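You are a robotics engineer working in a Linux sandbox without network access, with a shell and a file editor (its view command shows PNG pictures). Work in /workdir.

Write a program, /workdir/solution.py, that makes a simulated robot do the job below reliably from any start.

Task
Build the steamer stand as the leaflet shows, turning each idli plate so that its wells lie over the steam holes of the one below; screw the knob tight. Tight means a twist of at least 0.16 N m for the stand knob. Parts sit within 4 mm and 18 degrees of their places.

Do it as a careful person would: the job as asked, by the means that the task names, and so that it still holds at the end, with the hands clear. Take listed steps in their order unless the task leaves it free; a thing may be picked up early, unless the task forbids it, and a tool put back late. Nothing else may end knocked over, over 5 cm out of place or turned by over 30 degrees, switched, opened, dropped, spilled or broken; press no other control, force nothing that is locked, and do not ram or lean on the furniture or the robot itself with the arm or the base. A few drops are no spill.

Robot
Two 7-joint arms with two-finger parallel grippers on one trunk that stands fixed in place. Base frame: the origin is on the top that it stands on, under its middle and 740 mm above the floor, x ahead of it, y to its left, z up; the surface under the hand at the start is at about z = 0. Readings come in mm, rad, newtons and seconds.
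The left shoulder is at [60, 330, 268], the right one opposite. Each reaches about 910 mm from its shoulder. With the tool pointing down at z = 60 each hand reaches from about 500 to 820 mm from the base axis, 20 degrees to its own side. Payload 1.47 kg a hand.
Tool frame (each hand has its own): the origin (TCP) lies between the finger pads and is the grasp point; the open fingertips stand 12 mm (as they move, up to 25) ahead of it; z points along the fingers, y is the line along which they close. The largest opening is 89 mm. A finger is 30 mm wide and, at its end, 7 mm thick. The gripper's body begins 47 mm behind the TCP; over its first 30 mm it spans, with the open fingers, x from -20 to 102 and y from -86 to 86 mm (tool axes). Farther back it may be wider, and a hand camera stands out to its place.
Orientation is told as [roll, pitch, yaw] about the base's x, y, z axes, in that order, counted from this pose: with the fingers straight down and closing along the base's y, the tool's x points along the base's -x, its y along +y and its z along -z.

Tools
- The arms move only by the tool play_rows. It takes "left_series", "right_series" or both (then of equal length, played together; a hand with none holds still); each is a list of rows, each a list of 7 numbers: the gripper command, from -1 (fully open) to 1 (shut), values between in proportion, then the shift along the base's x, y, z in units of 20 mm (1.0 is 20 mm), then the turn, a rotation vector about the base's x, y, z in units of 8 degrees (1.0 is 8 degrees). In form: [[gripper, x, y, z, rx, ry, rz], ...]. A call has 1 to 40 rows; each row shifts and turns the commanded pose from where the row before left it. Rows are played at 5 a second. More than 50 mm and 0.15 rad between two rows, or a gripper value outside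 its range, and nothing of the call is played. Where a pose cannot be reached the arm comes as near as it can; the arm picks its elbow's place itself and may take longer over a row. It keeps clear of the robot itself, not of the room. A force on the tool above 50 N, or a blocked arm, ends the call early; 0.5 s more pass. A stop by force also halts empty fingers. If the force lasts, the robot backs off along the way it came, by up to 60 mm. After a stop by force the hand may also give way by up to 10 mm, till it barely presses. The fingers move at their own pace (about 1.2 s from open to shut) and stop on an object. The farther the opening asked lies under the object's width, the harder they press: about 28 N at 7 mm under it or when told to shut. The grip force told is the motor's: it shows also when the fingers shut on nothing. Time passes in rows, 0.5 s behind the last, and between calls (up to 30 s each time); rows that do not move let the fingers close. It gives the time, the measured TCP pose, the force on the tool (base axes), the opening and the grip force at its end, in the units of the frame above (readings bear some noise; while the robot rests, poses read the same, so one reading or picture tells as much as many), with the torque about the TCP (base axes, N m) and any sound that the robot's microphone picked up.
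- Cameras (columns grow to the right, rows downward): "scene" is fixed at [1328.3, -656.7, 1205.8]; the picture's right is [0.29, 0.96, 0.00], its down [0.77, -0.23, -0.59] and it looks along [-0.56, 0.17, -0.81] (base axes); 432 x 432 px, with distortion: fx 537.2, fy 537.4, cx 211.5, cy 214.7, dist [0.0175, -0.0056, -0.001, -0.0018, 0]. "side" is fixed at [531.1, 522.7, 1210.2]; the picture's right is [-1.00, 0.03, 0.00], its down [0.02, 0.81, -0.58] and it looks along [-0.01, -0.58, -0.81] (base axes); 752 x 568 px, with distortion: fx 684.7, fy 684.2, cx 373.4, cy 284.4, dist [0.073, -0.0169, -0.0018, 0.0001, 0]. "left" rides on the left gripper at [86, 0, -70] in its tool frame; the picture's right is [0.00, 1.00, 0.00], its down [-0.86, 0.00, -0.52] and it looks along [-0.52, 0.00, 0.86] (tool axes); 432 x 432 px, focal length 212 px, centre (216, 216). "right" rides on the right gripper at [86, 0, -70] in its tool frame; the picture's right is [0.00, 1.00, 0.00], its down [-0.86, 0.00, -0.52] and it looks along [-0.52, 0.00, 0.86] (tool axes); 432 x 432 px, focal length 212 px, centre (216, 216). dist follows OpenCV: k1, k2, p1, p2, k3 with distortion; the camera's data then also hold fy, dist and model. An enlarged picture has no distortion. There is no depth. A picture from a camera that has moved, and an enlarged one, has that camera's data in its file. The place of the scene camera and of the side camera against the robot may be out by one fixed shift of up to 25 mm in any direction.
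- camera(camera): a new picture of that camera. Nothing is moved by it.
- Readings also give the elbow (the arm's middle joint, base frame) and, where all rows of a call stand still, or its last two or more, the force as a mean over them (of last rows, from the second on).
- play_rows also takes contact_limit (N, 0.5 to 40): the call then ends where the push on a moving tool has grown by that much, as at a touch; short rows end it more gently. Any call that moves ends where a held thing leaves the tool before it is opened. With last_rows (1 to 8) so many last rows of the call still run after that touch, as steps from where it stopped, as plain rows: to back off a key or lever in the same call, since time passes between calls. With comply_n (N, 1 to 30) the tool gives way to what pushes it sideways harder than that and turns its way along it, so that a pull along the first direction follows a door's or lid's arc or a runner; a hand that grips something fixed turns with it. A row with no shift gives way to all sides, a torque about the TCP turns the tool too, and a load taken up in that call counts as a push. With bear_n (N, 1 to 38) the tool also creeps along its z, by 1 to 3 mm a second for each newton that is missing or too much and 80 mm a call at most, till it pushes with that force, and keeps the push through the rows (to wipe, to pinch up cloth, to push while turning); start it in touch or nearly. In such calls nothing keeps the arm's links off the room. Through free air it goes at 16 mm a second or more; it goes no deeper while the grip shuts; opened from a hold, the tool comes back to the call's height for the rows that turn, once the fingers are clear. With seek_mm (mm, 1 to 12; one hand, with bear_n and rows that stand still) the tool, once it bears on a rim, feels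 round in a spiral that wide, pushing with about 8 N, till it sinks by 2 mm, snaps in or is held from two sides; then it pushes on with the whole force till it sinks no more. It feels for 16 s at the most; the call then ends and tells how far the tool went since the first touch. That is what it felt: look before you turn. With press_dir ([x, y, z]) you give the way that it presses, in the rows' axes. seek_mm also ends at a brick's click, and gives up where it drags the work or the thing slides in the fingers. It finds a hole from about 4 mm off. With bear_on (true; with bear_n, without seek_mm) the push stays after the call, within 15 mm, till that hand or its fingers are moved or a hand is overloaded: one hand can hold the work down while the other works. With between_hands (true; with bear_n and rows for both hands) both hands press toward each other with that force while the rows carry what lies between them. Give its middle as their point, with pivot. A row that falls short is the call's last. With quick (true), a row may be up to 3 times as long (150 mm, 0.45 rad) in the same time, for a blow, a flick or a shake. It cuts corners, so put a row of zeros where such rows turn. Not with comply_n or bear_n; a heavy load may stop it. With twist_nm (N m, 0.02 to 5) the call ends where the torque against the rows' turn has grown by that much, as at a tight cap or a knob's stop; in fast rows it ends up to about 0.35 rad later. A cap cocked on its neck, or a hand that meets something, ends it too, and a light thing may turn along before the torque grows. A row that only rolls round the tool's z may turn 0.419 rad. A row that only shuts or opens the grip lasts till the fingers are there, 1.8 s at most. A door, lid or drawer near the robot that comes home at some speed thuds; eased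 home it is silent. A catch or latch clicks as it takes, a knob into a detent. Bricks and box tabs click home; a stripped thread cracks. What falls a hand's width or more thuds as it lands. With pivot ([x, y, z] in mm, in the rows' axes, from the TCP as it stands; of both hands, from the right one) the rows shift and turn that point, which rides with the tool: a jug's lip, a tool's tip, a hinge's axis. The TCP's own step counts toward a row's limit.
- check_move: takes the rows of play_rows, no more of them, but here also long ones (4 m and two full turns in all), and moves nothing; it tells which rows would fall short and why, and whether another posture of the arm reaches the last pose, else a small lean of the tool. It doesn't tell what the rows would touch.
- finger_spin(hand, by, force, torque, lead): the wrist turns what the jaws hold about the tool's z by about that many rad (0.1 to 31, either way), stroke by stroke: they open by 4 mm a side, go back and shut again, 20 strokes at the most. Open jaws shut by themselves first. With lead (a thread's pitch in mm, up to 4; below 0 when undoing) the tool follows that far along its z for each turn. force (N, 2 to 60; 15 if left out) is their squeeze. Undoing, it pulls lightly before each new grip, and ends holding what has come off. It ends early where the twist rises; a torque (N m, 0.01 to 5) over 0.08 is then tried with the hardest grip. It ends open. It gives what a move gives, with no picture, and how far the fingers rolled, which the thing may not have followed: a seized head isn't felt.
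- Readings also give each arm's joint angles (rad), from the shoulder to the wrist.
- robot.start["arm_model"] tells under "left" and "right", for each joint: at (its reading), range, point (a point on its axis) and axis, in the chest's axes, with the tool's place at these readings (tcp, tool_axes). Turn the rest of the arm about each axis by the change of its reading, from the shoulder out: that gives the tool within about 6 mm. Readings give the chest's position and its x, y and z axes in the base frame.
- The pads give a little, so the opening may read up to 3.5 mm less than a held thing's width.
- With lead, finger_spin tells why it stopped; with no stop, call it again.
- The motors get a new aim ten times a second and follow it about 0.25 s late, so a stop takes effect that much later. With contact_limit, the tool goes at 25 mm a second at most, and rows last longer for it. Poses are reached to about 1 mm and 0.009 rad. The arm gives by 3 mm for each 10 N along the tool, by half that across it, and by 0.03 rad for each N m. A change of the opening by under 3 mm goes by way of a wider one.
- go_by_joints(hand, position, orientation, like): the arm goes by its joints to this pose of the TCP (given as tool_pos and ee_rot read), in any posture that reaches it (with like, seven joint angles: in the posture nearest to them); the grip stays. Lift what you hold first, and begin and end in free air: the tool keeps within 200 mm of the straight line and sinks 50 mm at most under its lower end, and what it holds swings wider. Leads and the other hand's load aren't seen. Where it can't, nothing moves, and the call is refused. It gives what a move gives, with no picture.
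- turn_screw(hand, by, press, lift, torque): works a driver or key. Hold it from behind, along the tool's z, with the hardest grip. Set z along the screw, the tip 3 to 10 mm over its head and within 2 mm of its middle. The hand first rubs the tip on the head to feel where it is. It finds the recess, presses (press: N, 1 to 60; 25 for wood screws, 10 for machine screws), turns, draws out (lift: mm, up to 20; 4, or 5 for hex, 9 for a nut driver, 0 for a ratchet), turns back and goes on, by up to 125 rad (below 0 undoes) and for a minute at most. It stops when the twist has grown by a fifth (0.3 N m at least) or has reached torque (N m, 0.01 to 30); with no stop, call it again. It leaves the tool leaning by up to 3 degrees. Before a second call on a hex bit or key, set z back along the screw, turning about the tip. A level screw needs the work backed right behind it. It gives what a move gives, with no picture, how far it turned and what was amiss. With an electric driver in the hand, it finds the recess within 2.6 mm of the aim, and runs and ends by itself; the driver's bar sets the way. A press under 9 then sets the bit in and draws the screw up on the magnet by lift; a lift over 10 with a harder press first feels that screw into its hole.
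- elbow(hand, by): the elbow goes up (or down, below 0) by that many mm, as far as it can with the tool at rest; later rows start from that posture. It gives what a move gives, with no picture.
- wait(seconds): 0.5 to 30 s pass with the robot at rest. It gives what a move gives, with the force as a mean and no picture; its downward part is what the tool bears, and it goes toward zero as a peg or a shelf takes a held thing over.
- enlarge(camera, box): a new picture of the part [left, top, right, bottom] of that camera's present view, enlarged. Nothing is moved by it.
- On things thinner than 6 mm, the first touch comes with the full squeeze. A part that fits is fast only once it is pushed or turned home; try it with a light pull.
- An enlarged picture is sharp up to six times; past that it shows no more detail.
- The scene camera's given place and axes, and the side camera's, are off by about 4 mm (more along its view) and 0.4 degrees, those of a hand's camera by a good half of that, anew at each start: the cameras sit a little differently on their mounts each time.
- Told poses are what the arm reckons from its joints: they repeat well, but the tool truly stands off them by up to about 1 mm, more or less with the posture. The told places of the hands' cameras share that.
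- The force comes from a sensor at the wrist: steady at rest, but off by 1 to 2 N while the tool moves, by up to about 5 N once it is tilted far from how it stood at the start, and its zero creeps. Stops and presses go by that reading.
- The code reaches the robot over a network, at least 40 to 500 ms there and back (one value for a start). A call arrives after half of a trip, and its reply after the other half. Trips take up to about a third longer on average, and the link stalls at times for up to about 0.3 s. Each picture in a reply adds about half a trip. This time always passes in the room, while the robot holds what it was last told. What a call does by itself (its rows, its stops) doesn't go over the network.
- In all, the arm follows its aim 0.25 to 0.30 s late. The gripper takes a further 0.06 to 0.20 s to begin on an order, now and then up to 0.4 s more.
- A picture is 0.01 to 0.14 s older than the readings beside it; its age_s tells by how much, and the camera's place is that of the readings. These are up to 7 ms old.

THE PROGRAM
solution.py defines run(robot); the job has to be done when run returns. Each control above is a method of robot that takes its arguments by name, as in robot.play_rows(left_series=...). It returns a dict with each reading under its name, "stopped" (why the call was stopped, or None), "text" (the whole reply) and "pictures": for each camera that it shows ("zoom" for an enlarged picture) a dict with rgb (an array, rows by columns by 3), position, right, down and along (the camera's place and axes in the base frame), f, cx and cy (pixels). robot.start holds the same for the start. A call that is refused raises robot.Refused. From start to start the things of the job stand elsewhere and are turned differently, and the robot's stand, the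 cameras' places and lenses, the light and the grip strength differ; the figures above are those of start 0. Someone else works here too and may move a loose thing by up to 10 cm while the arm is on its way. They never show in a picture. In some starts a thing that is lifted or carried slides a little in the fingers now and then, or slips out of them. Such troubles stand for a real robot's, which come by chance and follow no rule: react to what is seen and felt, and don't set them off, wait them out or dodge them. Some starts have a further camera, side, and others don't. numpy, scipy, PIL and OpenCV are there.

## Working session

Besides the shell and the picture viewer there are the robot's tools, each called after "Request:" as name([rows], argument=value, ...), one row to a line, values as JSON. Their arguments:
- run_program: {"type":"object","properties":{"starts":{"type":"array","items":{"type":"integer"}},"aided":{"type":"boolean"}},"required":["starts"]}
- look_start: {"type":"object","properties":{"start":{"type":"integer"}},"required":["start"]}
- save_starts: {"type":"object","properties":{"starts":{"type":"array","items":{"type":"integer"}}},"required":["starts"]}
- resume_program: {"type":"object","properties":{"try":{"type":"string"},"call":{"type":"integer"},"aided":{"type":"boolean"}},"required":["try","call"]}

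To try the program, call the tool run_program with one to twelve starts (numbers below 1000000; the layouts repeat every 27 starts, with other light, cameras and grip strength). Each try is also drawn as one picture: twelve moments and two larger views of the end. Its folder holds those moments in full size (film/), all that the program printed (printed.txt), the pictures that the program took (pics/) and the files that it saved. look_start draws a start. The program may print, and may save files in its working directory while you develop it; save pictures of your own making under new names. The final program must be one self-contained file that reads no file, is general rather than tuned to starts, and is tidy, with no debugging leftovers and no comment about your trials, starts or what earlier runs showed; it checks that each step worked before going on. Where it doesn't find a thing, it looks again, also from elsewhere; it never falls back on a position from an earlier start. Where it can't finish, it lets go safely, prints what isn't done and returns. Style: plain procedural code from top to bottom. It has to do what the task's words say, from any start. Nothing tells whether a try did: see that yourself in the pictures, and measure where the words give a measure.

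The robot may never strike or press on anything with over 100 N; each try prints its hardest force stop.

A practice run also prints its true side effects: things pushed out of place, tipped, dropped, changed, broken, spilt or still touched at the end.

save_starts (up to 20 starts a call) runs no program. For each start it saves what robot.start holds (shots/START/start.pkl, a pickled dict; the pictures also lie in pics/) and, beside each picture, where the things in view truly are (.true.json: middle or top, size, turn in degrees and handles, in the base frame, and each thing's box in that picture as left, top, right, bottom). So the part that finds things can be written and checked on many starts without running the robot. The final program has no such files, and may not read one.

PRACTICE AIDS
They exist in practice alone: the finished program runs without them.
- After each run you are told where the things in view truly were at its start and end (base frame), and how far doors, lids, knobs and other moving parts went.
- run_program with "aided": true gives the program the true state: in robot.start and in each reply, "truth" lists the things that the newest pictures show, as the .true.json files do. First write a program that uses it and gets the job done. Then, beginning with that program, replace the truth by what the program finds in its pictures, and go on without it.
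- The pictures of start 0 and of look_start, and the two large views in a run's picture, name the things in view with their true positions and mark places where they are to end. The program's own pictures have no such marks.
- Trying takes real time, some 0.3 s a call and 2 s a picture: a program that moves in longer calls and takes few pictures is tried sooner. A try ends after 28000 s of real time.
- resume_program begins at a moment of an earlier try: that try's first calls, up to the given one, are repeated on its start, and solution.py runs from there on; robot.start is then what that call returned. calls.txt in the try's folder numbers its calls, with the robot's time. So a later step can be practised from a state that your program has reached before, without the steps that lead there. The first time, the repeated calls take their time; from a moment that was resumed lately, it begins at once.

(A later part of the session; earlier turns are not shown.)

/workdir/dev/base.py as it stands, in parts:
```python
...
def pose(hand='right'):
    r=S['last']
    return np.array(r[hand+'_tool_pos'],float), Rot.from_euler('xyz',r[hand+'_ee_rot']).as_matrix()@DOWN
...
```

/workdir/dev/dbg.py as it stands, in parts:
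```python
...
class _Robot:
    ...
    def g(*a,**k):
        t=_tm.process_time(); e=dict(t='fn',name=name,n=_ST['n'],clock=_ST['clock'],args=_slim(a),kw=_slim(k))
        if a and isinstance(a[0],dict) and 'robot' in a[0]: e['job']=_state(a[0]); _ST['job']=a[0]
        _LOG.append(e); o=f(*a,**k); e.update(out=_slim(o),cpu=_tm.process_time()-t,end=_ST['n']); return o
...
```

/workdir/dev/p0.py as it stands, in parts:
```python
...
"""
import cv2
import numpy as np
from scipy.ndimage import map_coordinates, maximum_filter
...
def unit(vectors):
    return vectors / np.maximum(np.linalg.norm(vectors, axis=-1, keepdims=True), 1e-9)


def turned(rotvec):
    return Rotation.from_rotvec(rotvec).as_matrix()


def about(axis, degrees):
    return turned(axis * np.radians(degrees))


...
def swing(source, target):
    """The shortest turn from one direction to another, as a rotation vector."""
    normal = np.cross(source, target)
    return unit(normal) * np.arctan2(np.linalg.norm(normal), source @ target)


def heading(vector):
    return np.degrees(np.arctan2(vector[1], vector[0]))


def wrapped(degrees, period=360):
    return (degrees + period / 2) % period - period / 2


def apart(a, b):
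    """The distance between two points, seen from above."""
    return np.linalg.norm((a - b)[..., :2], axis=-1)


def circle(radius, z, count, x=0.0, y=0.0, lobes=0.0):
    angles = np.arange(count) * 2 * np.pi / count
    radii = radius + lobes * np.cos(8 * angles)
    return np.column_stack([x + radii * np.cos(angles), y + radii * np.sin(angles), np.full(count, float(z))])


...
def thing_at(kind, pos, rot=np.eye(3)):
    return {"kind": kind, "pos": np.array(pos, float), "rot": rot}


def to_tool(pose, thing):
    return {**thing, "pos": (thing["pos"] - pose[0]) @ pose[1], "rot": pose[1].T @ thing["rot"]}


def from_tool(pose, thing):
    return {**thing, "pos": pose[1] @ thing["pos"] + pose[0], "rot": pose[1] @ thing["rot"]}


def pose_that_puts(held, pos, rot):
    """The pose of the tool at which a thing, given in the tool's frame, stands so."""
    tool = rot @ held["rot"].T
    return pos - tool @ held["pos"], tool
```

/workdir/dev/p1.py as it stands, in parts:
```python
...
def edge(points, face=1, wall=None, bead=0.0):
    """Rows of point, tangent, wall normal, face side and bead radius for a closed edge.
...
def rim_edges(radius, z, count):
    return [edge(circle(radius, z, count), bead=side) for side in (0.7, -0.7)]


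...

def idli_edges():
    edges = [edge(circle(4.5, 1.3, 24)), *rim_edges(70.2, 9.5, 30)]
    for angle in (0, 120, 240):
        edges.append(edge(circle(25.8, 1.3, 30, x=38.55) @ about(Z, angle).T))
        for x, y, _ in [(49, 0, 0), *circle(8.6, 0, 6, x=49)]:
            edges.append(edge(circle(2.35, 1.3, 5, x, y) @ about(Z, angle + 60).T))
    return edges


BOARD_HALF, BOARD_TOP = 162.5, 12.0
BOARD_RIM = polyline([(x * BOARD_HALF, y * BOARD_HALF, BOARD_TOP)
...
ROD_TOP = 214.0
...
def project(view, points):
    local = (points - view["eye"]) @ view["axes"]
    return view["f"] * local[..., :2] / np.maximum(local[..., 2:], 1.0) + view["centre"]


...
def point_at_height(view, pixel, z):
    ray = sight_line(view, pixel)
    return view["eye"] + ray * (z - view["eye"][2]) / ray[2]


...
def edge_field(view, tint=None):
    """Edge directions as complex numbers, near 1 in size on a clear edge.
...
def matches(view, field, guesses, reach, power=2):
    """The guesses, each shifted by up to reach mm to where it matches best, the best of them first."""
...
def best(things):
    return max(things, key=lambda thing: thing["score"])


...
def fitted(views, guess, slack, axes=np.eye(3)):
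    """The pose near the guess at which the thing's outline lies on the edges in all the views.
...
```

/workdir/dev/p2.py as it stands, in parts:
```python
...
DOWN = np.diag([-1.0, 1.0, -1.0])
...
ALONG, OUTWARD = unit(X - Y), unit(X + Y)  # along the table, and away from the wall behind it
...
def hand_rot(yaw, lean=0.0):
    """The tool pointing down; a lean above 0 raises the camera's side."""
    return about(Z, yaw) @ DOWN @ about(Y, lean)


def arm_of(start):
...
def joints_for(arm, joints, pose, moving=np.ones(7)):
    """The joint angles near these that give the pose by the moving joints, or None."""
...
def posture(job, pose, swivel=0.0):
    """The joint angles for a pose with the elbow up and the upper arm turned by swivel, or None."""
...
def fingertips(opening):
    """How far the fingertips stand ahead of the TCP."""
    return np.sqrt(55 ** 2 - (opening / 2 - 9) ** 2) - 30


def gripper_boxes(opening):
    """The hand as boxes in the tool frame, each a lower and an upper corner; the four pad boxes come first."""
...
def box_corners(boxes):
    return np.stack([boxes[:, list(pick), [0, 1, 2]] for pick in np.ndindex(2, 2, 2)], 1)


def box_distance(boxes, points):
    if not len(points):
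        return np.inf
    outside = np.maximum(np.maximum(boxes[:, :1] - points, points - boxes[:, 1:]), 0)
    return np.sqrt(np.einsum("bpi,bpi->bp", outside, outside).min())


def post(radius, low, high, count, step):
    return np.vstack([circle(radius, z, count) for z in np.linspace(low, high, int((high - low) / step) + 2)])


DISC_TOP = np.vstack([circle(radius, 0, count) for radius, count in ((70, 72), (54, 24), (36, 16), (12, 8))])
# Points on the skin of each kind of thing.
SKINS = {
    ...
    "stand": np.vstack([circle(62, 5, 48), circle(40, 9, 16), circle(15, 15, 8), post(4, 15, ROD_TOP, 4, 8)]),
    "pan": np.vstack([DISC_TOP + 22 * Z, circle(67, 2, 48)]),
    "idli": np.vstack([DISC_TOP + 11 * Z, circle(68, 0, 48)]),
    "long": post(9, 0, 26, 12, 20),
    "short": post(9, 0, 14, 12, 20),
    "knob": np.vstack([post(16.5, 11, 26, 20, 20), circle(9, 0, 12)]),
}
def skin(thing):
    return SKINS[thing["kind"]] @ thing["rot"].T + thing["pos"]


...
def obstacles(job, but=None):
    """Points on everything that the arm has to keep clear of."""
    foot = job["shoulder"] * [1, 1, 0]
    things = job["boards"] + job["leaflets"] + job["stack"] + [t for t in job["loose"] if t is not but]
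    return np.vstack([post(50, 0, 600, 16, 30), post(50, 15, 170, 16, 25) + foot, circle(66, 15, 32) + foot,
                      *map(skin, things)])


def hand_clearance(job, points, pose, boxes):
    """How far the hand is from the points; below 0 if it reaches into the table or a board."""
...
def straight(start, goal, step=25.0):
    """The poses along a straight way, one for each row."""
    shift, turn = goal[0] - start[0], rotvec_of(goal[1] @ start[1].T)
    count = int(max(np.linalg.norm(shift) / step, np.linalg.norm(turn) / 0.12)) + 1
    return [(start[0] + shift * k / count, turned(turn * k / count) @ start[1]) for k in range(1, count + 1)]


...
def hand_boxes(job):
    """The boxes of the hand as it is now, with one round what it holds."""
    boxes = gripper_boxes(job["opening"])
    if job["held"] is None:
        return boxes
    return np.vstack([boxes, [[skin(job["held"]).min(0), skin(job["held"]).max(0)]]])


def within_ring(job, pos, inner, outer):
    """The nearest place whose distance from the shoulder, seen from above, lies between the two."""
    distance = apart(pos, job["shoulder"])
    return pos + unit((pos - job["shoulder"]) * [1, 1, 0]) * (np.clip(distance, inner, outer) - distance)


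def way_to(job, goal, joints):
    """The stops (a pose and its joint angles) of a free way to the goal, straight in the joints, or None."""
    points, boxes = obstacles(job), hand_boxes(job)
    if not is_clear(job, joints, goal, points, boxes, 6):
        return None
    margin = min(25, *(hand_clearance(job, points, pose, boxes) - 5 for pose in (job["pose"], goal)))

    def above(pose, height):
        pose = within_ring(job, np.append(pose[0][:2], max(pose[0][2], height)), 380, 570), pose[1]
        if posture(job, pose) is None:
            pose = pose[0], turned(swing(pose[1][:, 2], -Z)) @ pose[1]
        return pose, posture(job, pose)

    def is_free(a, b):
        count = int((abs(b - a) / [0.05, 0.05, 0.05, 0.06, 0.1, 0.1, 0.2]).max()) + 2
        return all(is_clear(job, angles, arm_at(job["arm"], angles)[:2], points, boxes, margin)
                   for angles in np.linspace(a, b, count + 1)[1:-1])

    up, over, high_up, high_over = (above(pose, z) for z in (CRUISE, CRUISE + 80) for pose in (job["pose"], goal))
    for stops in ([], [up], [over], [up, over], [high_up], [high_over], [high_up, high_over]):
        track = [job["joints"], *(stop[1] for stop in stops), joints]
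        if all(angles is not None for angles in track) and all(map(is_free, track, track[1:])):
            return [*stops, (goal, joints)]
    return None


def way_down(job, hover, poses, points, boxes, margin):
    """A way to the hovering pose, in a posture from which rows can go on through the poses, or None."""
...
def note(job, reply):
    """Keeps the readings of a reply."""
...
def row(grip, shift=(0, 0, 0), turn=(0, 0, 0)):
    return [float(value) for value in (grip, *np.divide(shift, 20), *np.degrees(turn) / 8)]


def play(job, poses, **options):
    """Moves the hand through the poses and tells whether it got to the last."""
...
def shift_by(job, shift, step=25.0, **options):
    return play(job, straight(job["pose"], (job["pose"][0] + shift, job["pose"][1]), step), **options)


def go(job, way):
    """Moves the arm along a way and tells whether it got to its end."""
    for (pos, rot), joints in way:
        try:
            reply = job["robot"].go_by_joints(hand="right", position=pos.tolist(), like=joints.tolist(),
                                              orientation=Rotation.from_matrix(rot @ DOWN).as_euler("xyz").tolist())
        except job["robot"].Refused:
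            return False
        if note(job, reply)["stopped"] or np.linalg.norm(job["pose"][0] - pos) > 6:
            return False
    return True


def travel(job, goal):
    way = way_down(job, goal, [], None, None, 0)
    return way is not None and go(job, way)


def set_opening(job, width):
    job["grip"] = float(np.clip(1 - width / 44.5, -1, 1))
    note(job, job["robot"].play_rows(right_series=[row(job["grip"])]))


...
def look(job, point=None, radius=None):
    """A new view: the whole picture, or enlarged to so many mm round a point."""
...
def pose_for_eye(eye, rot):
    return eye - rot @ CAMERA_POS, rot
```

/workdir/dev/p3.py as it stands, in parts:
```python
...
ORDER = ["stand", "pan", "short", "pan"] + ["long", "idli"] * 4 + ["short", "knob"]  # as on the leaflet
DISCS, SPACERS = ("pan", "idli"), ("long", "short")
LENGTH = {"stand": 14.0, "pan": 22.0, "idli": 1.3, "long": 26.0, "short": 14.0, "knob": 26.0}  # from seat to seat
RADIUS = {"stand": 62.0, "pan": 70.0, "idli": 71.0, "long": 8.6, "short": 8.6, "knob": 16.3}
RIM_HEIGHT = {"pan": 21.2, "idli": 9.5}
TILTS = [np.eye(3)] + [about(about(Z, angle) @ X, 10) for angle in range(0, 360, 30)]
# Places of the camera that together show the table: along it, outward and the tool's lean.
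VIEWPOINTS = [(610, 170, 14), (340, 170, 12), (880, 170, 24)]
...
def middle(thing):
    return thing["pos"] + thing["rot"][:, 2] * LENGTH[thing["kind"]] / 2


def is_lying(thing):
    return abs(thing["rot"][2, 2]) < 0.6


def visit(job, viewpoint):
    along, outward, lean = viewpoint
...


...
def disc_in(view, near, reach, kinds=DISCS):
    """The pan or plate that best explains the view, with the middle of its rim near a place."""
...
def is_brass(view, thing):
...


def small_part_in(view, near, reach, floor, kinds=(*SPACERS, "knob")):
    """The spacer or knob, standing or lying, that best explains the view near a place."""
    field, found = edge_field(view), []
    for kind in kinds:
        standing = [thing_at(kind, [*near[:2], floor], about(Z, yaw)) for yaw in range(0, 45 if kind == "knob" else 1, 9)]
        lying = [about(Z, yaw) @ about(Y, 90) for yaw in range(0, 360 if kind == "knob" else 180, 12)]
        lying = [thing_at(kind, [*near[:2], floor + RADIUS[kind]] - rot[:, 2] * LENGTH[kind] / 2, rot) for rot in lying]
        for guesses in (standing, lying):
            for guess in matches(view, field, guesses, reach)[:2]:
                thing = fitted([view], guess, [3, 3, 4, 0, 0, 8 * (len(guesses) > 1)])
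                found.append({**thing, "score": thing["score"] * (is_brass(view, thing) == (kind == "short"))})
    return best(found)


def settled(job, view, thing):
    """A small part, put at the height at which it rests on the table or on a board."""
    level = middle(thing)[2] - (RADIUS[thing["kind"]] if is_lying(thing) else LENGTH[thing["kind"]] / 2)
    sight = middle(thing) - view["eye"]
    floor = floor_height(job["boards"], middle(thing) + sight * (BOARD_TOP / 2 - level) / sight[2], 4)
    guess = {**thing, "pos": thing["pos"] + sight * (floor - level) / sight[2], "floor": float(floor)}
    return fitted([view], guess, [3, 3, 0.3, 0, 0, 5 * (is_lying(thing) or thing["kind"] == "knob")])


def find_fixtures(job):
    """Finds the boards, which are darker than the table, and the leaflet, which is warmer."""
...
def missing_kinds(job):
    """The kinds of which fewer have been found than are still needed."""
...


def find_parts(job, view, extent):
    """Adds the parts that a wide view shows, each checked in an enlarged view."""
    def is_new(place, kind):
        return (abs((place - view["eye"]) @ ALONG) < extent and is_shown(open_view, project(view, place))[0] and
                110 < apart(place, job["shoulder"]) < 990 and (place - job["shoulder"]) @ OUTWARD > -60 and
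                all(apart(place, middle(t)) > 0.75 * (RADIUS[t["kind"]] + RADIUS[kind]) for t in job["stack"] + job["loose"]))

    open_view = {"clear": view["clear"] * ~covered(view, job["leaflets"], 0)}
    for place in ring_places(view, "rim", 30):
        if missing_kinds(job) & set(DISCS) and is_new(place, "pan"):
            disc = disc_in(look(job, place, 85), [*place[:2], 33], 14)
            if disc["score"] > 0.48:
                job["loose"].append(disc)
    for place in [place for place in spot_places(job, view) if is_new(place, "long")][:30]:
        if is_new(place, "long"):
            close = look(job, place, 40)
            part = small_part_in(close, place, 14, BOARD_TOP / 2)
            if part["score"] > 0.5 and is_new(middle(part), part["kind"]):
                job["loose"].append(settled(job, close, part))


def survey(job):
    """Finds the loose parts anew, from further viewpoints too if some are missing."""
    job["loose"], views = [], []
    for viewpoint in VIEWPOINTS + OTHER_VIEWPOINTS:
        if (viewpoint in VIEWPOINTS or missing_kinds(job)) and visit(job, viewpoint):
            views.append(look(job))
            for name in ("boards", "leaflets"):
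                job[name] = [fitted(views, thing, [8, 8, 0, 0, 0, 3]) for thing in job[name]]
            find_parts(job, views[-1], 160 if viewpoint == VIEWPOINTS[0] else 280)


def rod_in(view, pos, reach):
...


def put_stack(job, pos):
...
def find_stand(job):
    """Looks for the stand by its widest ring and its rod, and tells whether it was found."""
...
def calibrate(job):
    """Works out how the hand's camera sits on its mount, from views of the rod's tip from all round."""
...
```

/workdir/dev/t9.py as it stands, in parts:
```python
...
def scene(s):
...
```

View /workdir/view/a.png

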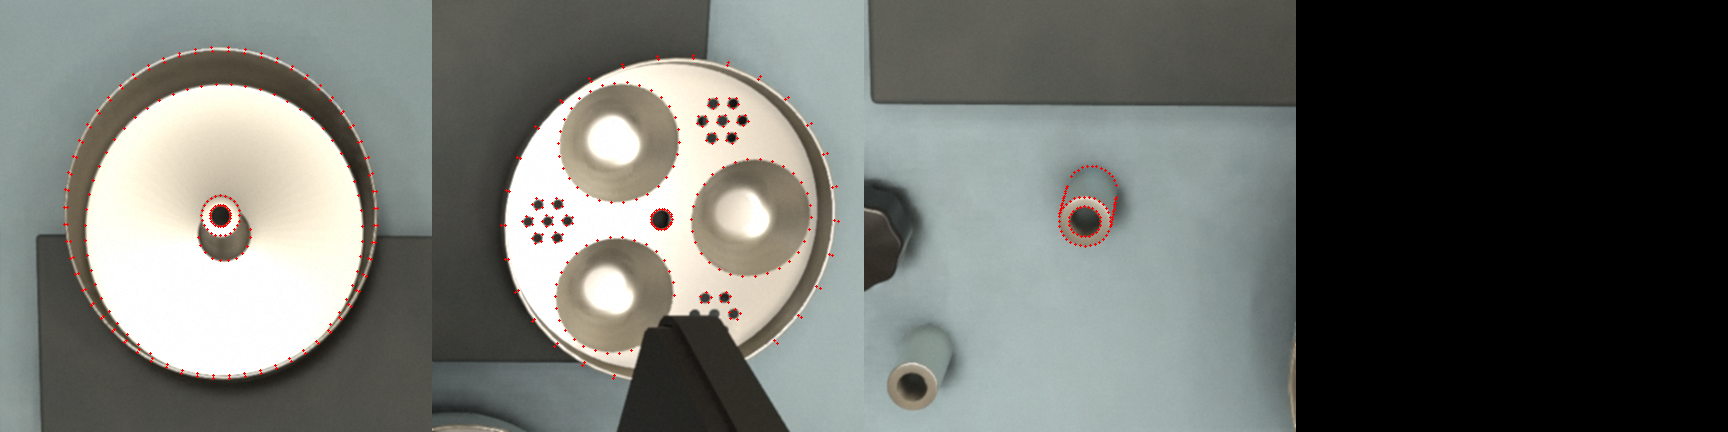

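```bash
cd /workdir/dev && cp p4.py p4_old.py && python - <<'EOF'
s=open('p0.py').read()
s=s.replace('import cv2\n','from functools import lru_cache\n\nimport cv2\n')
open('p0.py','w').write(s)

s=open('p2.py').read()
s=s.replace('''DISC_TOP = np.vstack([circle(radius, 0, count) for radius, count in ((70, 72), (54, 24), (36, 16), (12, 8))])
''','''def dished(points):
    """Points of a plate's deck, sunk where its wells are."""
    off_centre = np.min([apart(points, well) for well in WELLS], 0) / WELL_RADIUS
    return points - np.outer(13.3 * np.clip(1 - off_centre ** 2, 0, 1), Z)


DECK = np.vstack([circle(radius, 0, count) for radius, count in ((61, 36), (50, 30), (38.5, 24), (26, 15), (14, 9))])
''')
s=s.replace('''    "pan": np.vstack([DISC_TOP + 22 * Z, circle(67, 2, 48)]),
    "idli": np.vstack([DISC_TOP + 11 * Z, circle(68, 0, 48)]),''','''    "pan": np.vstack([circle(70, 22, 72), circle(66, 0, 48), DECK + 3 * Z, post(9, 10, 22, 8, 20)]),
    "idli": np.vstack([circle(71, 11, 72), circle(69, 0, 48), dished(DECK + 1.3 * Z)]),''')
s=s.replace('post(16.5, 11, 26, 20, 20)','post(17, 11, 26, 20, 20)')
s=s.replace('''    """The boxes of the hand as it is now, with one round what it holds."""''','''    """The boxes of the hand as it is now, with some round what it holds."""''')
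s=s.replace('''    return np.vstack([boxes, [[skin(job["held"]).min(0), skin(job["held"]).max(0)]]])''','''    points = skin(job["held"])
    slices = np.array_split(points[np.argsort(points[:, 1])], len(points) // 30 + 1)
    return np.vstack([boxes, [[part.min(0), part.max(0)] for part in slices]])''')
s=s.replace('''    margin = min(25, *(hand_clearance(job, points, pose, boxes) - 5 for pose in (job["pose"], goal)))''','''    margin = np.clip(min(hand_clearance(job, points, pose, boxes) for pose in (job["pose"], goal)) - 5, 2, 25)''')
s=s.replace('''def go(job, way):''','''def rise(job, lift=0):
    """Takes the hand straight up by so much, and further till it is clear of everything."""
    points, boxes, (pos, rot) = obstacles(job), hand_boxes(job), job["pose"]
    while lift < 250 and hand_clearance(job, points, (pos + lift * Z, rot), boxes) < 15:
        lift += 10
    return lift == 0 or shift_by(job, lift * Z, 15)


def go(job, way):''')
open('p2.py','w').write(s)

s=open('p1.py').read()
a=s.index('def idli_edges'); b=s.index('BOARD_HALF, BOARD_TOP =')
s=s[:a]+'''def idli_edges():
    steam_holes = [hole for angle in (60, 180, 300)
                   for hole in np.vstack([49 * X, circle(8.6, 0, 6, x=49)]) @ about(Z, angle).T]
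    return [edge(circle(4.5, 1.3, 24)), *rim_edges(70.2, 9.5, 30),
            *(edge(circle(WELL_RADIUS, 1.3, 30, x, y)) for x, y, _ in WELLS),
            *(edge(circle(2.35, 1.3, 5, x, y)) for x, y, _ in steam_holes)]


WELLS, WELL_RADIUS = circle(38.55, 0, 3), 25.8
'''+s[b:]
open('p1.py','w').write(s)

s=open('p3.py').read()
a=s.index('def small_part_in'); b=s.index('def settled')
s=s[:a]+'''def small_part_in(view, near, reach, floor, kinds=(*SPACERS, "knob")):
    """The spacer or knob, standing or lying, that best explains the view near a place."""
    field, found = edge_field(view), []
    for kind in kinds:
        for tilt, yaws in RESTING[kind]:
            rots = [about(Z, yaw) @ about(Y, tilt) @ about(Z, 22.5) for yaw in yaws]
            centre = np.append(near[:2], floor + (RADIUS[kind] if tilt == 90 else LENGTH[kind] / 2))
            guesses = [thing_at(kind, centre - rot[:, 2] * LENGTH[kind] / 2, rot) for rot in rots]
            for guess in matches(view, field, guesses, reach)[:2]:
                thing = fitted([view], guess, [3, 3, 4, 0, 0, 8 * (len(guesses) > 1)])
                found.append({**thing, "score": thing["score"] * (is_brass(view, thing) == (kind == "short"))})
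    return best(found)


'''+s[b:]
s=s.replace('''TILTS = [''','''# The ways in which a small part can rest: the tilt of its hole, and the turns in which it then looks different.
RESTING = {"long": [(0, [0]), (90, range(0, 180, 12))], "short": [(0, [0]), (90, range(0, 180, 12))],
           "knob": [(0, range(0, 45, 9)), (90, range(0, 360, 12)), (180, range(0, 45, 9))]}
TILTS = [''')
s=s.replace('''if is_new(place, "long")][:30]:
        if is_new(place, "long"):''','''if is_new(place, "long")][:16]:
        if missing_kinds(job) - set(DISCS) and is_new(place, "long"):''')
s=s.replace('160 if viewpoint == VIEWPOINTS[0]','180 if viewpoint == VIEWPOINTS[0]')
open('p3.py','w').write(s)
EOF
cat > p4.py <<'EOF'

# ---------------------------------------------------------------- picking a part up

GRIPPED = {"pan": (1, 10), "idli": (1, 10), "long": (13, 21), "short": (13, 21), "knob": (28, 37)}  # the opening
PINCH = np.array([0.0, 0.0, 20.0])  # about where the pads hold a part, in the tool frame
LEANS = (0, -15, -24, -32, -40, 25, 50, 57)


def seat_of(job):
    """Where the next part comes to rest on the stand."""
    return job["stack"][0]["pos"] + Z * sum(LENGTH[thing["kind"]] for thing in job["stack"])


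def tip_of(job):
    return job["stack"][0]["pos"] + ROD_TOP * Z


def slant_of(kind, axis):
    """The lean of the tool at which a part with this axis, in the tool frame, stands upright."""
    return round(wrapped(np.degrees(np.arctan2(axis[0], -axis[2])), 180 if kind in SPACERS else 360))


def can_stand(slant):
    return -46 < slant < 60


def can_thread(kind, pos, axis, rod_length):
    """Whether a small part held so can go down that much rod; the knob has to be in line with the wrist."""
    if kind == "knob":
        return axis[2] < -0.99 and abs(pos[0] + 19 * axis[0]) < 2.5
    rod = pos + np.outer(np.arange(0, rod_length + 5, 5), axis)
    return -50 < slant_of(kind, axis) < 80 and box_distance(gripper_boxes(18)[6:], rod) > 6


@lru_cache(maxsize=None)
def holds(kind, lean, slant, rod_length):
    """Good places in the tool frame for the middle of a small part, with their costs.

    There is one for each height of the fingertips over the floor, so that they can clear low things near by.
    """
    up, axis, length = Z @ hand_rot(0, lean), Z @ hand_rot(0, slant), LENGTH[kind]
    tip, chosen = fingertips(2 * RADIUS[kind]), {}
    corners = np.array([[15.5, 0, tip], [-15.5, 0, tip]])
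    gripped = np.outer(np.arange(12 if kind == "knob" else 0.5, length) - length / 2, axis)
    for place in (np.array([x, 0.0, tip - depth]) for x in range(-14, 15, 2) for depth in range(-6, 18)):
        contact = np.sum((abs(place + gripped)[:, 0] < 14) & ((place + gripped)[:, 2] < tip - 2))
        height = ((corners - place) @ up).min() + (length / 2 if abs(up @ axis) > 0.6 else RADIUS[kind])
        overhang = max(0, 2.5 - length / 2 - ((corners - place) @ axis).min())
        if contact < 7 or height < 2:
            continue
        cost = (abs(lean) + abs(place[0])) / 4 + 1.5 * max(0, 14 - contact) + 2 * max(0, 4 - height)
        if all(can_thread(kind, place - a * length / 2, a, rod_length + 8) for a in (axis @ about(Y, -3), axis @ about(Y, 3))):
            cost += 2 * overhang
        else:
            cost += 50 + 2 * overhang if can_stand(slant) else 100  # it has to be set down and gripped anew
        if cost < chosen.get(height // 5, (np.inf,))[0]:
            chosen[height // 5] = cost, place
    return list(chosen.values())


def side_grasps(thing, rod_length):
    """Ways to grip a small part across its hole. A lean lets the rod pass by the hand."""
    kind, axis = thing["kind"], thing["rot"][:, 2]
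    if is_lying(thing):
        turns = [(abs(roll), about(axis, roll) @ about(Z, heading(axis) + yaw)) for yaw in (0, 180) for roll in (0, 11, -11)]
    else:
        turns = [(3 * (kind == "knob" and yaw % 45 > 0), about(Z, heading(thing["rot"][:, 0]) + 22.5 + yaw))
                 for yaw in range(0, 360, 15)]
    for lean in LEANS:
        for extra, turn in turns:
            rot = turn @ hand_rot(0, lean)
            for cost, place in holds(kind, lean, slant_of(kind, axis @ rot), round(rod_length)):
                for spare in (14, 8):
                    yield {"cost": cost + extra + 14 - spare, "pose": (middle(thing) - rot @ place, rot),
                           "opening": 2 * RADIUS[kind] + spare, "away": Z if extra < 5 else -rot[:, 2]}


def rim_grasps(thing):
    """Ways to pinch a disc's rim. A roll toward its middle lengthens the arm's reach."""
    for roll in (8, 14, 20, 26, 31, 0) if thing["kind"] == "pan" else (0, 10):
        height, depth = (15, 9 - roll / 6) if thing["kind"] == "pan" else (6.5, 3.2 - roll / 10)
        for angle in range(0, 360, 12):
            frame = thing["rot"] @ about(Z, angle - heading(thing["rot"][:, 0]))
            rot = frame @ DOWN @ about(X, -roll)
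            pos = thing["pos"] + frame @ [0, 2.8 - RADIUS[thing["kind"]], height] + rot[:, 2] * (depth - fingertips(5))
            yield {"cost": 1.5 * abs(roll - 8 * (thing["kind"] == "pan")), "pose": (pos, rot),
                   "opening": 22 - roll / 5, "away": -rot[:, 2]}


def plan_grasp(job, things, rod_length, turn_cost=0.04):
    """The best grasp of any of the things that the arm can get to, or None."""
    grasps, chosen = [], None
    for thing in things:
        points = obstacles(job, but=thing)
        # Things close to the stand go first, since the growing stack hems them in.
        wait = 0.7 * min(apart(thing["pos"], job["stack"][0]["pos"]), 170)
        for grasp in rim_grasps(thing) if thing["kind"] in DISCS else side_grasps(thing, rod_length):
            pos, rot = grasp["pose"]
            turn = np.degrees(np.arccos(np.clip((np.sum(rot * job["pose"][1]) - 1) / 2, -1, 1)))
            strain = max(0, abs(apart(pos, job["shoulder"]) - 480) - 150) / 5
            failed = sum(np.linalg.norm(pos - other[0]) < 15 and np.sum(rot * other[1]) > 2.9 for other in job["misses"])
            grasps.append({**grasp, "thing": thing, "points": points,
                           "cost": grasp["cost"] + turn_cost * turn + strain + wait + 30 * failed})
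    for grasp in sorted(grasps, key=lambda grasp: grasp["cost"]):
        if chosen and grasp["cost"] > chosen["cost"] - 1:
            break
        (pos, rot), boxes = grasp["pose"], gripper_boxes(grasp["opening"])
        gap = hand_clearance(job, grasp["points"], (pos, rot), boxes)
        grasp["cost"] += 0.4 * max(0, 12 - gap) ** 2
        if gap < 2.5 or (chosen and grasp["cost"] > chosen["cost"] - 1):
            continue
        near = pos + 30 * grasp["away"], rot
        hover = within_ring(job, near[0] + 75 * Z, 310, 900), rot
        way = way_down(job, hover, straight(hover, near) + straight(near, (pos, rot)), grasp.pop("points"), boxes, 2.5)
        if way:
            chosen = {**grasp, "near": near, "hover": hover, "way": way}
    return chosen


def look_again(job, thing):
    """Brings a thing's pose up to date from close by, and tells whether it is still about there."""
    kind = thing["kind"]
    if kind in DISCS:
        rim = thing["pos"] + thing["rot"][:, 2] * RIM_HEIGHT[kind]
        view = look(job, rim, 85)
        found = best([disc_in(view, rim, 20, [kind]), fitted([view], thing, [4, 4, 4, 5, 5, 5 * (kind == "idli")])])
    else:
        view = look(job, middle(thing), 45)
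        found = small_part_in(view, middle(thing), 12, thing["floor"], [kind])
        if found["score"] > 0.42:
            found = settled(job, view, found)
    if found["score"] > 0.42:
        thing.update(found)
    return found["score"] > 0.42


def is_holding(job):
    """Whether the fingers still have their part; forgets it if not."""
    if job["held"] is not None and not GRIPPED[job["held"]["kind"]][0] < job["opening"] < GRIPPED[job["held"]["kind"]][1]:
        job["held"] = None
    return job["held"] is not None


def measure_held(job):
    """Brings the pose of the part in the hand up to date, and tells whether it was seen there."""
    if not is_holding(job):
        return False
    held, job["held"] = job["held"], None
    disc = held["kind"] in DISCS
    view = look(job, middle(from_tool(job["pose"], held)), 75 if disc else 30)
    turns = [about(X, roll) @ about(Y, pitch) for roll in (range(-30, 13, 3) if disc else [0])
             for pitch in range(-21, 22, 7)]
    guesses = [from_tool(view["pose"], {**held, "pos": PINCH + turn @ (held["pos"] - PINCH), "rot": turn @ held["rot"]})
               for turn in turns]
    slack = [3, 2, 2, 5, 5, 5 * (held["kind"] == "idli")] if disc else [1.5, 1, 1.5, 1, 4, 10 * (held["kind"] == "knob")]
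    unmoved = fitted([view], from_tool(view["pose"], held), slack, view["pose"][1])
    found = best(fitted([view], guess, slack, view["pose"][1]) for guess in matches(view, edge_field(view), guesses, 9)[:4])
    found = unmoved if unmoved["score"] > found["score"] - 0.03 else found
    job["held"] = to_tool(view["pose"], found) if found["score"] > 0.3 else held
    return found["score"] > 0.3


def take(job, grasp):
    """Goes down from the hovering pose, grips and comes up again; tells whether the part came along."""
    thing = grasp["thing"]
    if play(job, straight(job["pose"], grasp["near"])):
        play(job, straight(job["pose"], grasp["pose"], 4), contact_limit=6)
    if np.linalg.norm(job["pose"][0] - grasp["pose"][0]) < 2.5:
        held = job["held"] = to_tool(job["pose"], thing)
        if held["kind"] in SPACERS and held["rot"][2, 2] > 0:
            held.update(pos=2 * middle(held) - held["pos"], rot=held["rot"] @ about(X, 180))
        set_opening(job, 0)
    if is_holding(job):
        job["loose"] = [other for other in job["loose"] if other is not thing]
        rise(job, 45)
    else:
        job["misses"].append(grasp["pose"])
        set_opening(job, grasp["opening"])
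        play(job, straight(job["pose"], grasp["near"], 10))
    hover = np.append(grasp["hover"][0][:2], max(grasp["hover"][0][2], job["pose"][0][2]))
    shift_by(job, hover - job["pose"][0], 20)
    measure_held(job)
    return is_holding(job)


def fetch(job, things, rod_length):
    """Picks up one of the things, if it can in a grip that lets it go down so much rod."""
    grasp = plan_grasp(job, things, rod_length)
    for _ in range(4):
        if grasp is None:
            break
        set_opening(job, grasp["opening"])
        if not (go(job, grasp["way"]) and look_again(job, grasp["thing"])):
            break
        opening, grasp = grasp["opening"], plan_grasp(job, [grasp["thing"]], rod_length, turn_cost=0.5)
        if grasp and len(straight(job["pose"], grasp["hover"], 10)) < 4:
            if grasp["opening"] != opening:
                set_opening(job, grasp["opening"])
            return take(job, grasp)
    return False


# ---------------------------------------------------------------- putting a part down

def lower_to(job, pose, step, limit):
    """Goes gently to a pose and tells how far above it the hand ended."""
    play(job, straight(job["pose"], pose, step), contact_limit=limit)
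    return job["pose"][0][2] - pose[0][2]


def let_go(job, lift):
    """Opens the fingers a little and takes the hand up."""
    set_opening(job, job["opening"] + 12)
    job["held"] = None
    rise(job, lift)


def pad_corners(job):
    return box_corners(gripper_boxes(job["opening"])[:4]).reshape(-1, 3)


def set_down(job):
    """Puts the held part on the freest place of a board, upright if the grip allows it."""
    held, points = job["held"], obstacles(job)
    axis = DOWN @ held["rot"][:, 2]
    upright = can_stand(slant_of(held["kind"], held["rot"][:, 2]))
    tool = turned(swing(axis, Z if upright else unit(axis * [1, 1, 0]))) @ DOWN
    height = BOARD_TOP - min((skin(held) @ tool[2]).min(), (pad_corners(job) @ tool[2]).min() - 1)
    others, reach = points[points[:, 2] > BOARD_TOP + 0.5], BOARD_HALF - RADIUS[held["kind"]] - 20
    places = [board["pos"] + board["rot"] @ [x, y, height] for board in job["boards"]
              for x in np.linspace(-reach, reach, 8) for y in np.linspace(-reach, reach, 8)]
    places.sort(key=lambda p: abs(apart(p, job["shoulder"]) - 470) / 5 - min(apart(others, p).min(), 150))
    rots = sorted((about(Z, spin) @ tool for spin in range(0, 360, 20)), key=lambda rot: -np.sum(rot * job["pose"][1]))
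    for place in [p for p in places if apart(others, p).min() > RADIUS[held["kind"]] + 10][:12]:
        for rot in rots:
            pos = place - rot @ middle(held) * [1, 1, 0]
            hover, near = (pos + 70 * Z, rot), (pos + 4 * Z, rot)
            way = way_down(job, hover, straight(hover, (pos + 2 * Z, rot)), points, gripper_boxes(job["opening"] + 12), 7)
            if way:
                if go(job, way) and measure_held(job):
                    if lower_to(job, near, 5, 5) < 2:
                        lower_to(job, (pos - 3 * Z, rot), 1, 2.5)
                    if is_holding(job):
                        job["loose"].append({**from_tool(job["pose"], job["held"]), "floor": BOARD_TOP})
                    let_go(job, 80)
                return


def sighting_poses(job, spin):
    """Two poses, turned as for threading, from which the camera sees the rod's tip past the held part."""
    held = job["held"]
    frame = about(Z, heading((about(Z, spin) @ held["rot"].T)[:, 0]))
    offsets = [(-20, -108, 32), (-90, -10, 32)] if held["kind"] in DISCS else [(-40, 45, 60), (-20, -35, 30)]
    return [pose_that_puts(held, tip_of(job) + frame @ offset, about(Z, spin)) for offset in offsets]


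def wanted_spins(job, kind):
    """The turns about the rod in which a part may go on: a plate's wells go over the steam holes below."""
    below = [thing for thing in job["stack"] if thing["kind"] == "idli"]
    if kind == "idli" and below:
        return heading(below[-1]["rot"][:, 0]) + np.array([60, 180, 300])
    return np.arange(0, 360, 15)


def plan_threading(job):
    """The turn about the rod at which the held part goes on, and a way to above the rod, or None."""
    held, seat, points = job["held"], seat_of(job), obstacles(job)

    def cost(spin):
        yaw = heading((about(Z, spin) @ held["rot"].T)[:, 0])
        return (abs(wrapped(yaw - heading(job["pose"][1][:, 0]))) +
                3 * max(0, abs(wrapped(yaw - heading(seat - job["shoulder"]))) - 130))

    for spin in sorted(wanted_spins(job, held["kind"]), key=cost):
        first, second = sighting_poses(job, spin)
        entry, end = (pose_that_puts(held, place, about(Z, spin)) for place in (tip_of(job) + 20 * Z, seat + 4 * Z))
        way = way_down(job, first, straight(first, second) + straight(second, entry) + straight(entry, end),
                       points, gripper_boxes(job["opening"] + 12), 2)
        if way:
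            return spin, way
    return None


def sight_rod(job, spin):
    """Measures the rod's tip from both sighting poses, and tells whether it was about where expected."""
    views = []
    for index in range(2):
        if index and not play(job, straight(job["pose"], sighting_poses(job, spin)[index])):
            return False
        views.append(look(job, tip_of(job), 26))
        rod = rod_in(views[-1], job["stack"][0]["pos"], 12)
        if rod["score"] < 0.45:
            return False
    tip = point_at_height(views[1], project(views[1], rod["pos"] + ROD_TOP * Z), tip_of(job)[2])
    rod = fitted(views, {**rod, "pos": tip - ROD_TOP * Z}, [3, 3, 1, 0, 0, 0])
    if rod["score"] > 0.45:
        put_stack(job, rod["pos"])
    return rod["score"] > 0.45


def held_height(job):
    return from_tool(job["pose"], job["held"])["pos"][2]


def thread(job, spin, offset):
    """Feels the held part onto the rod's tip; backs off and tells so if it did not go on."""
    depth = 3.5 if job["held"]["kind"] == "knob" else 7
    pos, rot = pose_that_puts(job["held"], tip_of(job) + offset, about(Z, spin))
    if play(job, straight(job["pose"], (pos + 18 * Z, rot))) and lower_to(job, (pos + 3 * Z, rot), 4, 4) < 2:
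        lower_to(job, (pos - depth * Z, rot), 1.2, 6)
        if measure_held(job) and held_height(job) < tip_of(job)[2] - 0.6 * depth:
            return True
    rise(job, 15)
    return False


def slide_down(job):
    """Takes the threaded part down the rod and lets it go on its seat; lifts it off again if it sticks."""
    pos, rot = job["pose"]
    overhang = max(0, 1 - ((pad_corners(job) - job["held"]["pos"]) @ rot[2]).min())
    end = pos + Z * (seat_of(job)[2] - held_height(job) + overhang)
    if lower_to(job, (end + 6 * Z, rot), 5, 8) < 3 and is_holding(job):
        lower_to(job, (end - 3 * Z, rot), 1, 2.5)
    seated = job["pose"][0][2] < end[2] + 2.5 or (measure_held(job) and held_height(job) < seat_of(job)[2] + 4)
    if seated or not is_holding(job):
        let_go(job, pos[2] + 35 - job["pose"][0][2])
    else:
        rise(job)


def place(job):
    """Tries to get the held part onto the rod, aiming a little aside once it has missed twice."""
    for offset in [np.zeros(3), np.zeros(3), *circle(1.8, 0, 4)]:
        plan = plan_threading(job) if is_holding(job) else None
        if plan is None:
            return False
        spin, way = plan
        if not (go(job, way) and is_holding(job)):
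            rise(job)
        elif sight_rod(job, spin):
            if measure_held(job) and thread(job, spin, offset):
                return True
        elif is_holding(job):
            find_stand(job)
    return False


def part_on_seat(job, kind):
    """The part of this kind that a new view shows on top of the stack, or None."""
    if kind != "knob":
        rod = rod_in(look(job, tip_of(job), 26), job["stack"][0]["pos"], 12)
        if rod["score"] > 0.5:
            put_stack(job, rod["pos"])
    seat = seat_of(job)
    if kind in DISCS:
        rim = seat + RIM_HEIGHT[kind] * Z
        part = disc_in(look(job, rim, 85), rim, 8, [kind])
    else:
        view = look(job, seat + LENGTH[kind] / 2 * Z, 40)
        part = best(fitted([view], thing_at(kind, seat, about(Z, yaw)), [1, 1, 1, 0, 0, 5 * (kind == "knob")])
                    for yaw in RESTING[kind][0][1])
    return part if part["score"] > 0.5 and np.linalg.norm(part["pos"] - seat) < 4.5 else None


def inspect(job, kind):
    """Looks from up to three sides whether the part now sits on the stand, and counts it if it sits right."""
    bearing = heading(seat_of(job) - job["shoulder"])
    yaws = sorted(bearing + np.array([90, 180, 270]), key=lambda yaw: -hand_rot(yaw)[:, 1] @ job["pose"][1][:, 1])
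    for yaw in yaws:
        eye = seat_of(job) + about(Z, yaw) @ [-160, 50, max(350 - seat_of(job)[2], 220)]
        part = part_on_seat(job, kind) if travel(job, pose_for_eye(eye, hand_rot(yaw, -8))) else None
        if part:
            turned_right = abs(wrapped(wanted_spins(job, kind) - heading(part["rot"][:, 0]))).min() < 9
            job["stack" if turned_right else "loose"].append(part)
            return


# ---------------------------------------------------------------- the job

def screw_knob(job):
    lower_to(job, (job["pose"][0] - 4 * Z, job["pose"][1]), 1, 3)
    for _ in range(5):
        r = note(job, job["robot"].finger_spin(hand="right", by=20, force=15, torque=0.25, lead=1.25))
        print(r["text"][:150], r["stopped"], round(held_height(job) - seat_of(job)[2], 1))
        if r["fingers rolled"] < 14:
            break
    job["grip"] = 0
    let_go(job, 50)


def make_room(job):
    """Moves away the small parts that could no longer be gripped beside the finished stack."""
    stand = job["stack"][0]["pos"]
    for thing in [t for t in job["loose"] if t["kind"] not in DISCS and apart(t["pos"], stand) < 180]:
        leeway = 6 * unit((thing["pos"] - stand) * [1, 1, 0])
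        tower = [thing_at("idli", stand + leeway + z * Z) for z in range(15, 190, 15)]
        if not is_holding(job) and plan_grasp({**job, "stack": job["stack"] + tower}, [thing], 0) is None:
            if fetch(job, [thing], 0):
                set_down(job)


def add_part(job, kind):
    """Gets a part of this kind onto the stand, and tells whether it did."""
    count = len(job["stack"])
    for _ in range(7):
        rod_length = tip_of(job)[2] - seat_of(job)[2]
        rise(job)
        fetched = fetch(job, [thing for thing in job["loose"] if thing["kind"] == kind], rod_length)
        ready = fetched and (kind in DISCS or can_thread(kind, job["held"]["pos"], job["held"]["rot"][:, 2], rod_length))
        if ready and place(job):
            (screw_knob if kind == "knob" else slide_down)(job)
        if is_holding(job):
            set_down(job)
        if is_holding(job):
            return False
        if ready:
            inspect(job, kind)
        if len(job["stack"]) > count:
            return True
        if missing_kinds(job) or not fetched:
            rise(job)
            set_opening(job, 89)
            find_stand(job)
            survey(job)
    return False


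def begin(robot):
    """Raises both hands, parks the left one and returns the state of the job."""
    job = {"robot": robot, "arm": arm_of(robot.start), "lens": robot.start["pictures"]["right"], "mount": np.zeros(6),
           "grip": -1.0, "held": None, "boards": [], "leaflets": [], "loose": [], "stack": [], "misses": []}
    job["shoulder"] = job["arm"]["points"][0]
    left, right = np.array(robot.start["left_tool_pos"]), np.array(robot.start["right_tool_pos"])
    note(job, robot.play_rows(
        left_series=[row(-1, Z * (340 - left[2]) / 4)] * 4 + [row(-1, (380 - left) * [1, 1, 0] / 12, 0.05 * Z)] * 12,
        right_series=[row(-1, Z * (350 - right[2]) / 4)] * 4 + [row(-1)] * 12))
    return job


def run(robot):
    job = begin(robot)
    find_fixtures(job)
    if not any(find_stand(job) and calibrate(job) for _ in range(3)):
        return print("no stand")
    survey(job)
    make_room(job)
    for kind in ORDER[1:]:
        if not add_part(job, kind):
            print("not done from", kind)
            break
    if is_holding(job):
        set_down(job)
    visit(job, VIEWPOINTS[0])
EOF
cat > t9b.py <<'EOF'
from t9 import *
def pick(job,g):
    job['loose']=[t for t in job['loose'] if t is not g['thing']]; k=g['thing']['kind']; h=job['held']=to_tool(g['pose'],g['thing']); job['pose'],job['joints']=g['way'][-1]; job['opening']=4 if k in DISCS else 2*RADIUS[k]
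    if k in DISCS: job['held']=to_tool(next(rim_grasps(g['thing']))['pose'],g['thing'])
    if k in SPACERS and h['rot'][2,2]>0: h.update(pos=2*middle(h)-h['pos'],rot=h['rot']@about(X,180))
    rise(job)
    return f"{k[0]}{round(np.degrees(np.arccos(min(1,-g['pose'][1][2,2]))))}"+(f"/{slant_of(k,h['rot'][:,2])}" if k not in DISCS and is_lying(g['thing']) else '')+'+'*(len(g['way'])-1)
import lg,t9
G=plan_grasp.__globals__
def go_(job,way): job['pose'],job['joints']=way[-1]; return True
def play_(job,poses,**k):
    for p in poses: job['joints']=joints_for(job['arm'],job['joints'],p)
    job['pose']=poses[-1]; return True
def so_(job,w): job['opening']=w
def lt_(job,pose,st,lim): play_(job,[(pose[0]+3*Z*(lim==2.5),pose[1])]); return 0
G.update(go=go_,play=play_,set_opening=so_,measure_held=lambda j:True,lower_to=lt_)
def fetch_(job,th,rl):
    job['opening']=30; g=plan_grasp(job,th,rl)
    if not g: out.append('!!NOGRASP '+str([(t['kind'],middle(t).round()) for t in th])); return False
    out.append(pick(job,g)); return True
G['fetch']=fetch_
for s in (map(int,sys.argv[1:]) if sys.argv[1:] else range(27)):
    job=scene(s); job['misses']=[]; job['pose']=pose_for_eye(880*ALONG+170*OUTWARD+440*Z,hand_rot(135,24)); job['joints']=posture(job,job['pose']); out=[]; t0=time.time()
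    make_room(job); out.append('|')
    for kind in ORDER[1:]:
        p=None
        for k in range(4):
            rl=ROD_TOP-seat_of(job)[2]
            if not fetch_(job,[t for t in job['loose'] if t['kind']==kind],rl): break
            if kind in DISCS or can_thread(kind,job['held']['pos'],job['held']['rot'][:,2],rl):
                p=plan_threading(job)
                if p: break
                out.append('!NOTHREAD')
            set_down(job); out.append('>'+('!!STUCK' if job['held'] else ''))
        job['stack'].append(thing_at(kind,seat_of(job),about(Z,p[0] if p else 0)))
        if p: job['pose']=pose_that_puts(job['held'],tip_of(job)+38*Z,about(Z,p[0])); job['joints']=joints_for(job['arm'],p[1][-1][1],job['pose'])
        job['held']=None
        b=heading(seat_of(job)-job['shoulder']); n=0
        for yaw in sorted(b+np.array([90,180,270]),key=lambda yaw:-hand_rot(yaw)[:,1]@job['pose'][1][:,1]):
            if travel(job,pose_for_eye(seat_of(job)+about(Z,yaw)@[-160,50,max(350-seat_of(job)[2],220)],hand_rot(yaw,-8))): break
            out.append('?')
    print(s,' '.join(out),f'{time.time()-t0:.0f}s',flush=True)
EOF
(python t9b.py 0 2 4 6 8 10 12 14 16 18 20 22 24 26 > /tmp/a.txt 2>&1 & python t9b.py 1 3 5 7 9 11 13 15 17 19 21 23 25 >/tmp/b.txt 2>&1; wait; sort -n /tmp/a.txt /tmp/b.txt)
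```

```text
0 | p8 s40+ p20 l40+ i0 l32 i0 l32+ i0+ l0 i0 s0 k0 6s
1 | p8 s40 p8 l40+ i0 l32+ i0 l24+ i0 l0 i0 s15 k15+ > k0 7s
2 | p8 s40 p14 l40 i0 l32 i0 l24 i0 l15/75 i0 s24+ k0 5s
3 | p8 s40 p14 l40 i0 l40 i0 l24 i0 l0 i0 s25 k0 4s
4 l15/75 l0+ | p8 s40+ p8 l40+ i0 l15/75+ i0 l24 i0 l15/75 i0 s0 k0 30s
5 | p8 s40 p14 l40 i0 l32 i0+ l15/75+ i0 l0 i0 s0 k0 3s
6 l15/75 | p8+ s40 p20 l15/75 i0 l32+ i0 l32 i0 l24 i0 s15 k0 4s
7 | p8 s40 p20 l40 i0 l32 i0 l24 i0 l0 i0 s15 k32/58 > k0 4s
8 | p8 s40 p14 l40 i0 l32 i0 l24 i0+ l57/-33 i0 s0 k0 3s
9 !!NOGRASP [('short', array([ 649., -250.,    7.]))] | p8 s40 p20 l40 i0 l32 i0 l24 i0 l0 i0 !!NOGRASP [('short', array([ 649., -250.,    7.]))] k0 2s
10 | p8 s40 p8 l40 i0+ l32 i0 l24 i0 l15/75 i0 s0 k0 3s
11 | p8 s40 p14 l40 i0 l32 i0 l24 i0 l25 i0 s0 k0 5s
12 | p8 s40 p14 l40+ i0 l32+ i0+ l24 i0 l0+ i0 !!NOGRASP [('short', array([ 787., -347.,    9.]))] k0 5s
13 l0 s0+ | p8+ s40+ p20 l40 i0 l32+ i0 l24+ i0 l0 i0 s0 k0 6s
14 | p8 s40 p20 l40 i0 l32+ i0 l40 i0 l0 i0 !NOTHREAD > i0 s0+ k0 5s
15 | p8 s40+ p8 l40 i0 l32 i0 l24 i0 l15+ i0 s0+ k0+ 5s
16 | p8 s40 p14 l40 i0 l32 i0 l24 i0 l0 i0 s25 k0+ 3s
17 | p8 s40 p14 l32+ i0+ l32 i0 l32 i0 l0+ i0 s0 k15+ > k0 6s
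18 l0 | p8+ s40 p20 l32+ i0 l40 i0 l24 i0 l0 i0 s0 k0 14s
19 l0 | p8 s40 p14 l40 i0 l32 i0 l24 i0 l0 i0 !!NOGRASP [('short', array([ 763., -256.,    9.]))] k0 4s
20 | p8 s40 p20 l32+ i0 l32+ i0 l24 i0 l15 i0 s0+ k0+ 4s
21 l0 | p8 s40 p26 l40 i0 l32 i0+ l24 i0 l0 i0 s0 k0 ? 5s
22 | p8 s40 p20 l40+ i0+ l32+ i0+ l40 i0 l25 i0 s0 k0 5s
23 | p8 s40 p14 l40 i0 l32 i0 l24 i0 l25 i0 s25 k0 4s
24 | p8 s40 p14 l40 i0 l32 i0 l24 i0 l0 i0 s0+ k0 3s
25 | p8 s40 p20 l40 i0+ l32 i0 l24 i0 l25 i0 s15 k15+ > k0 5s
26 | p8 s40 p20 l40+ i0 l32+ i0 l24 i0 l0 i0 s0 k0 3s
```

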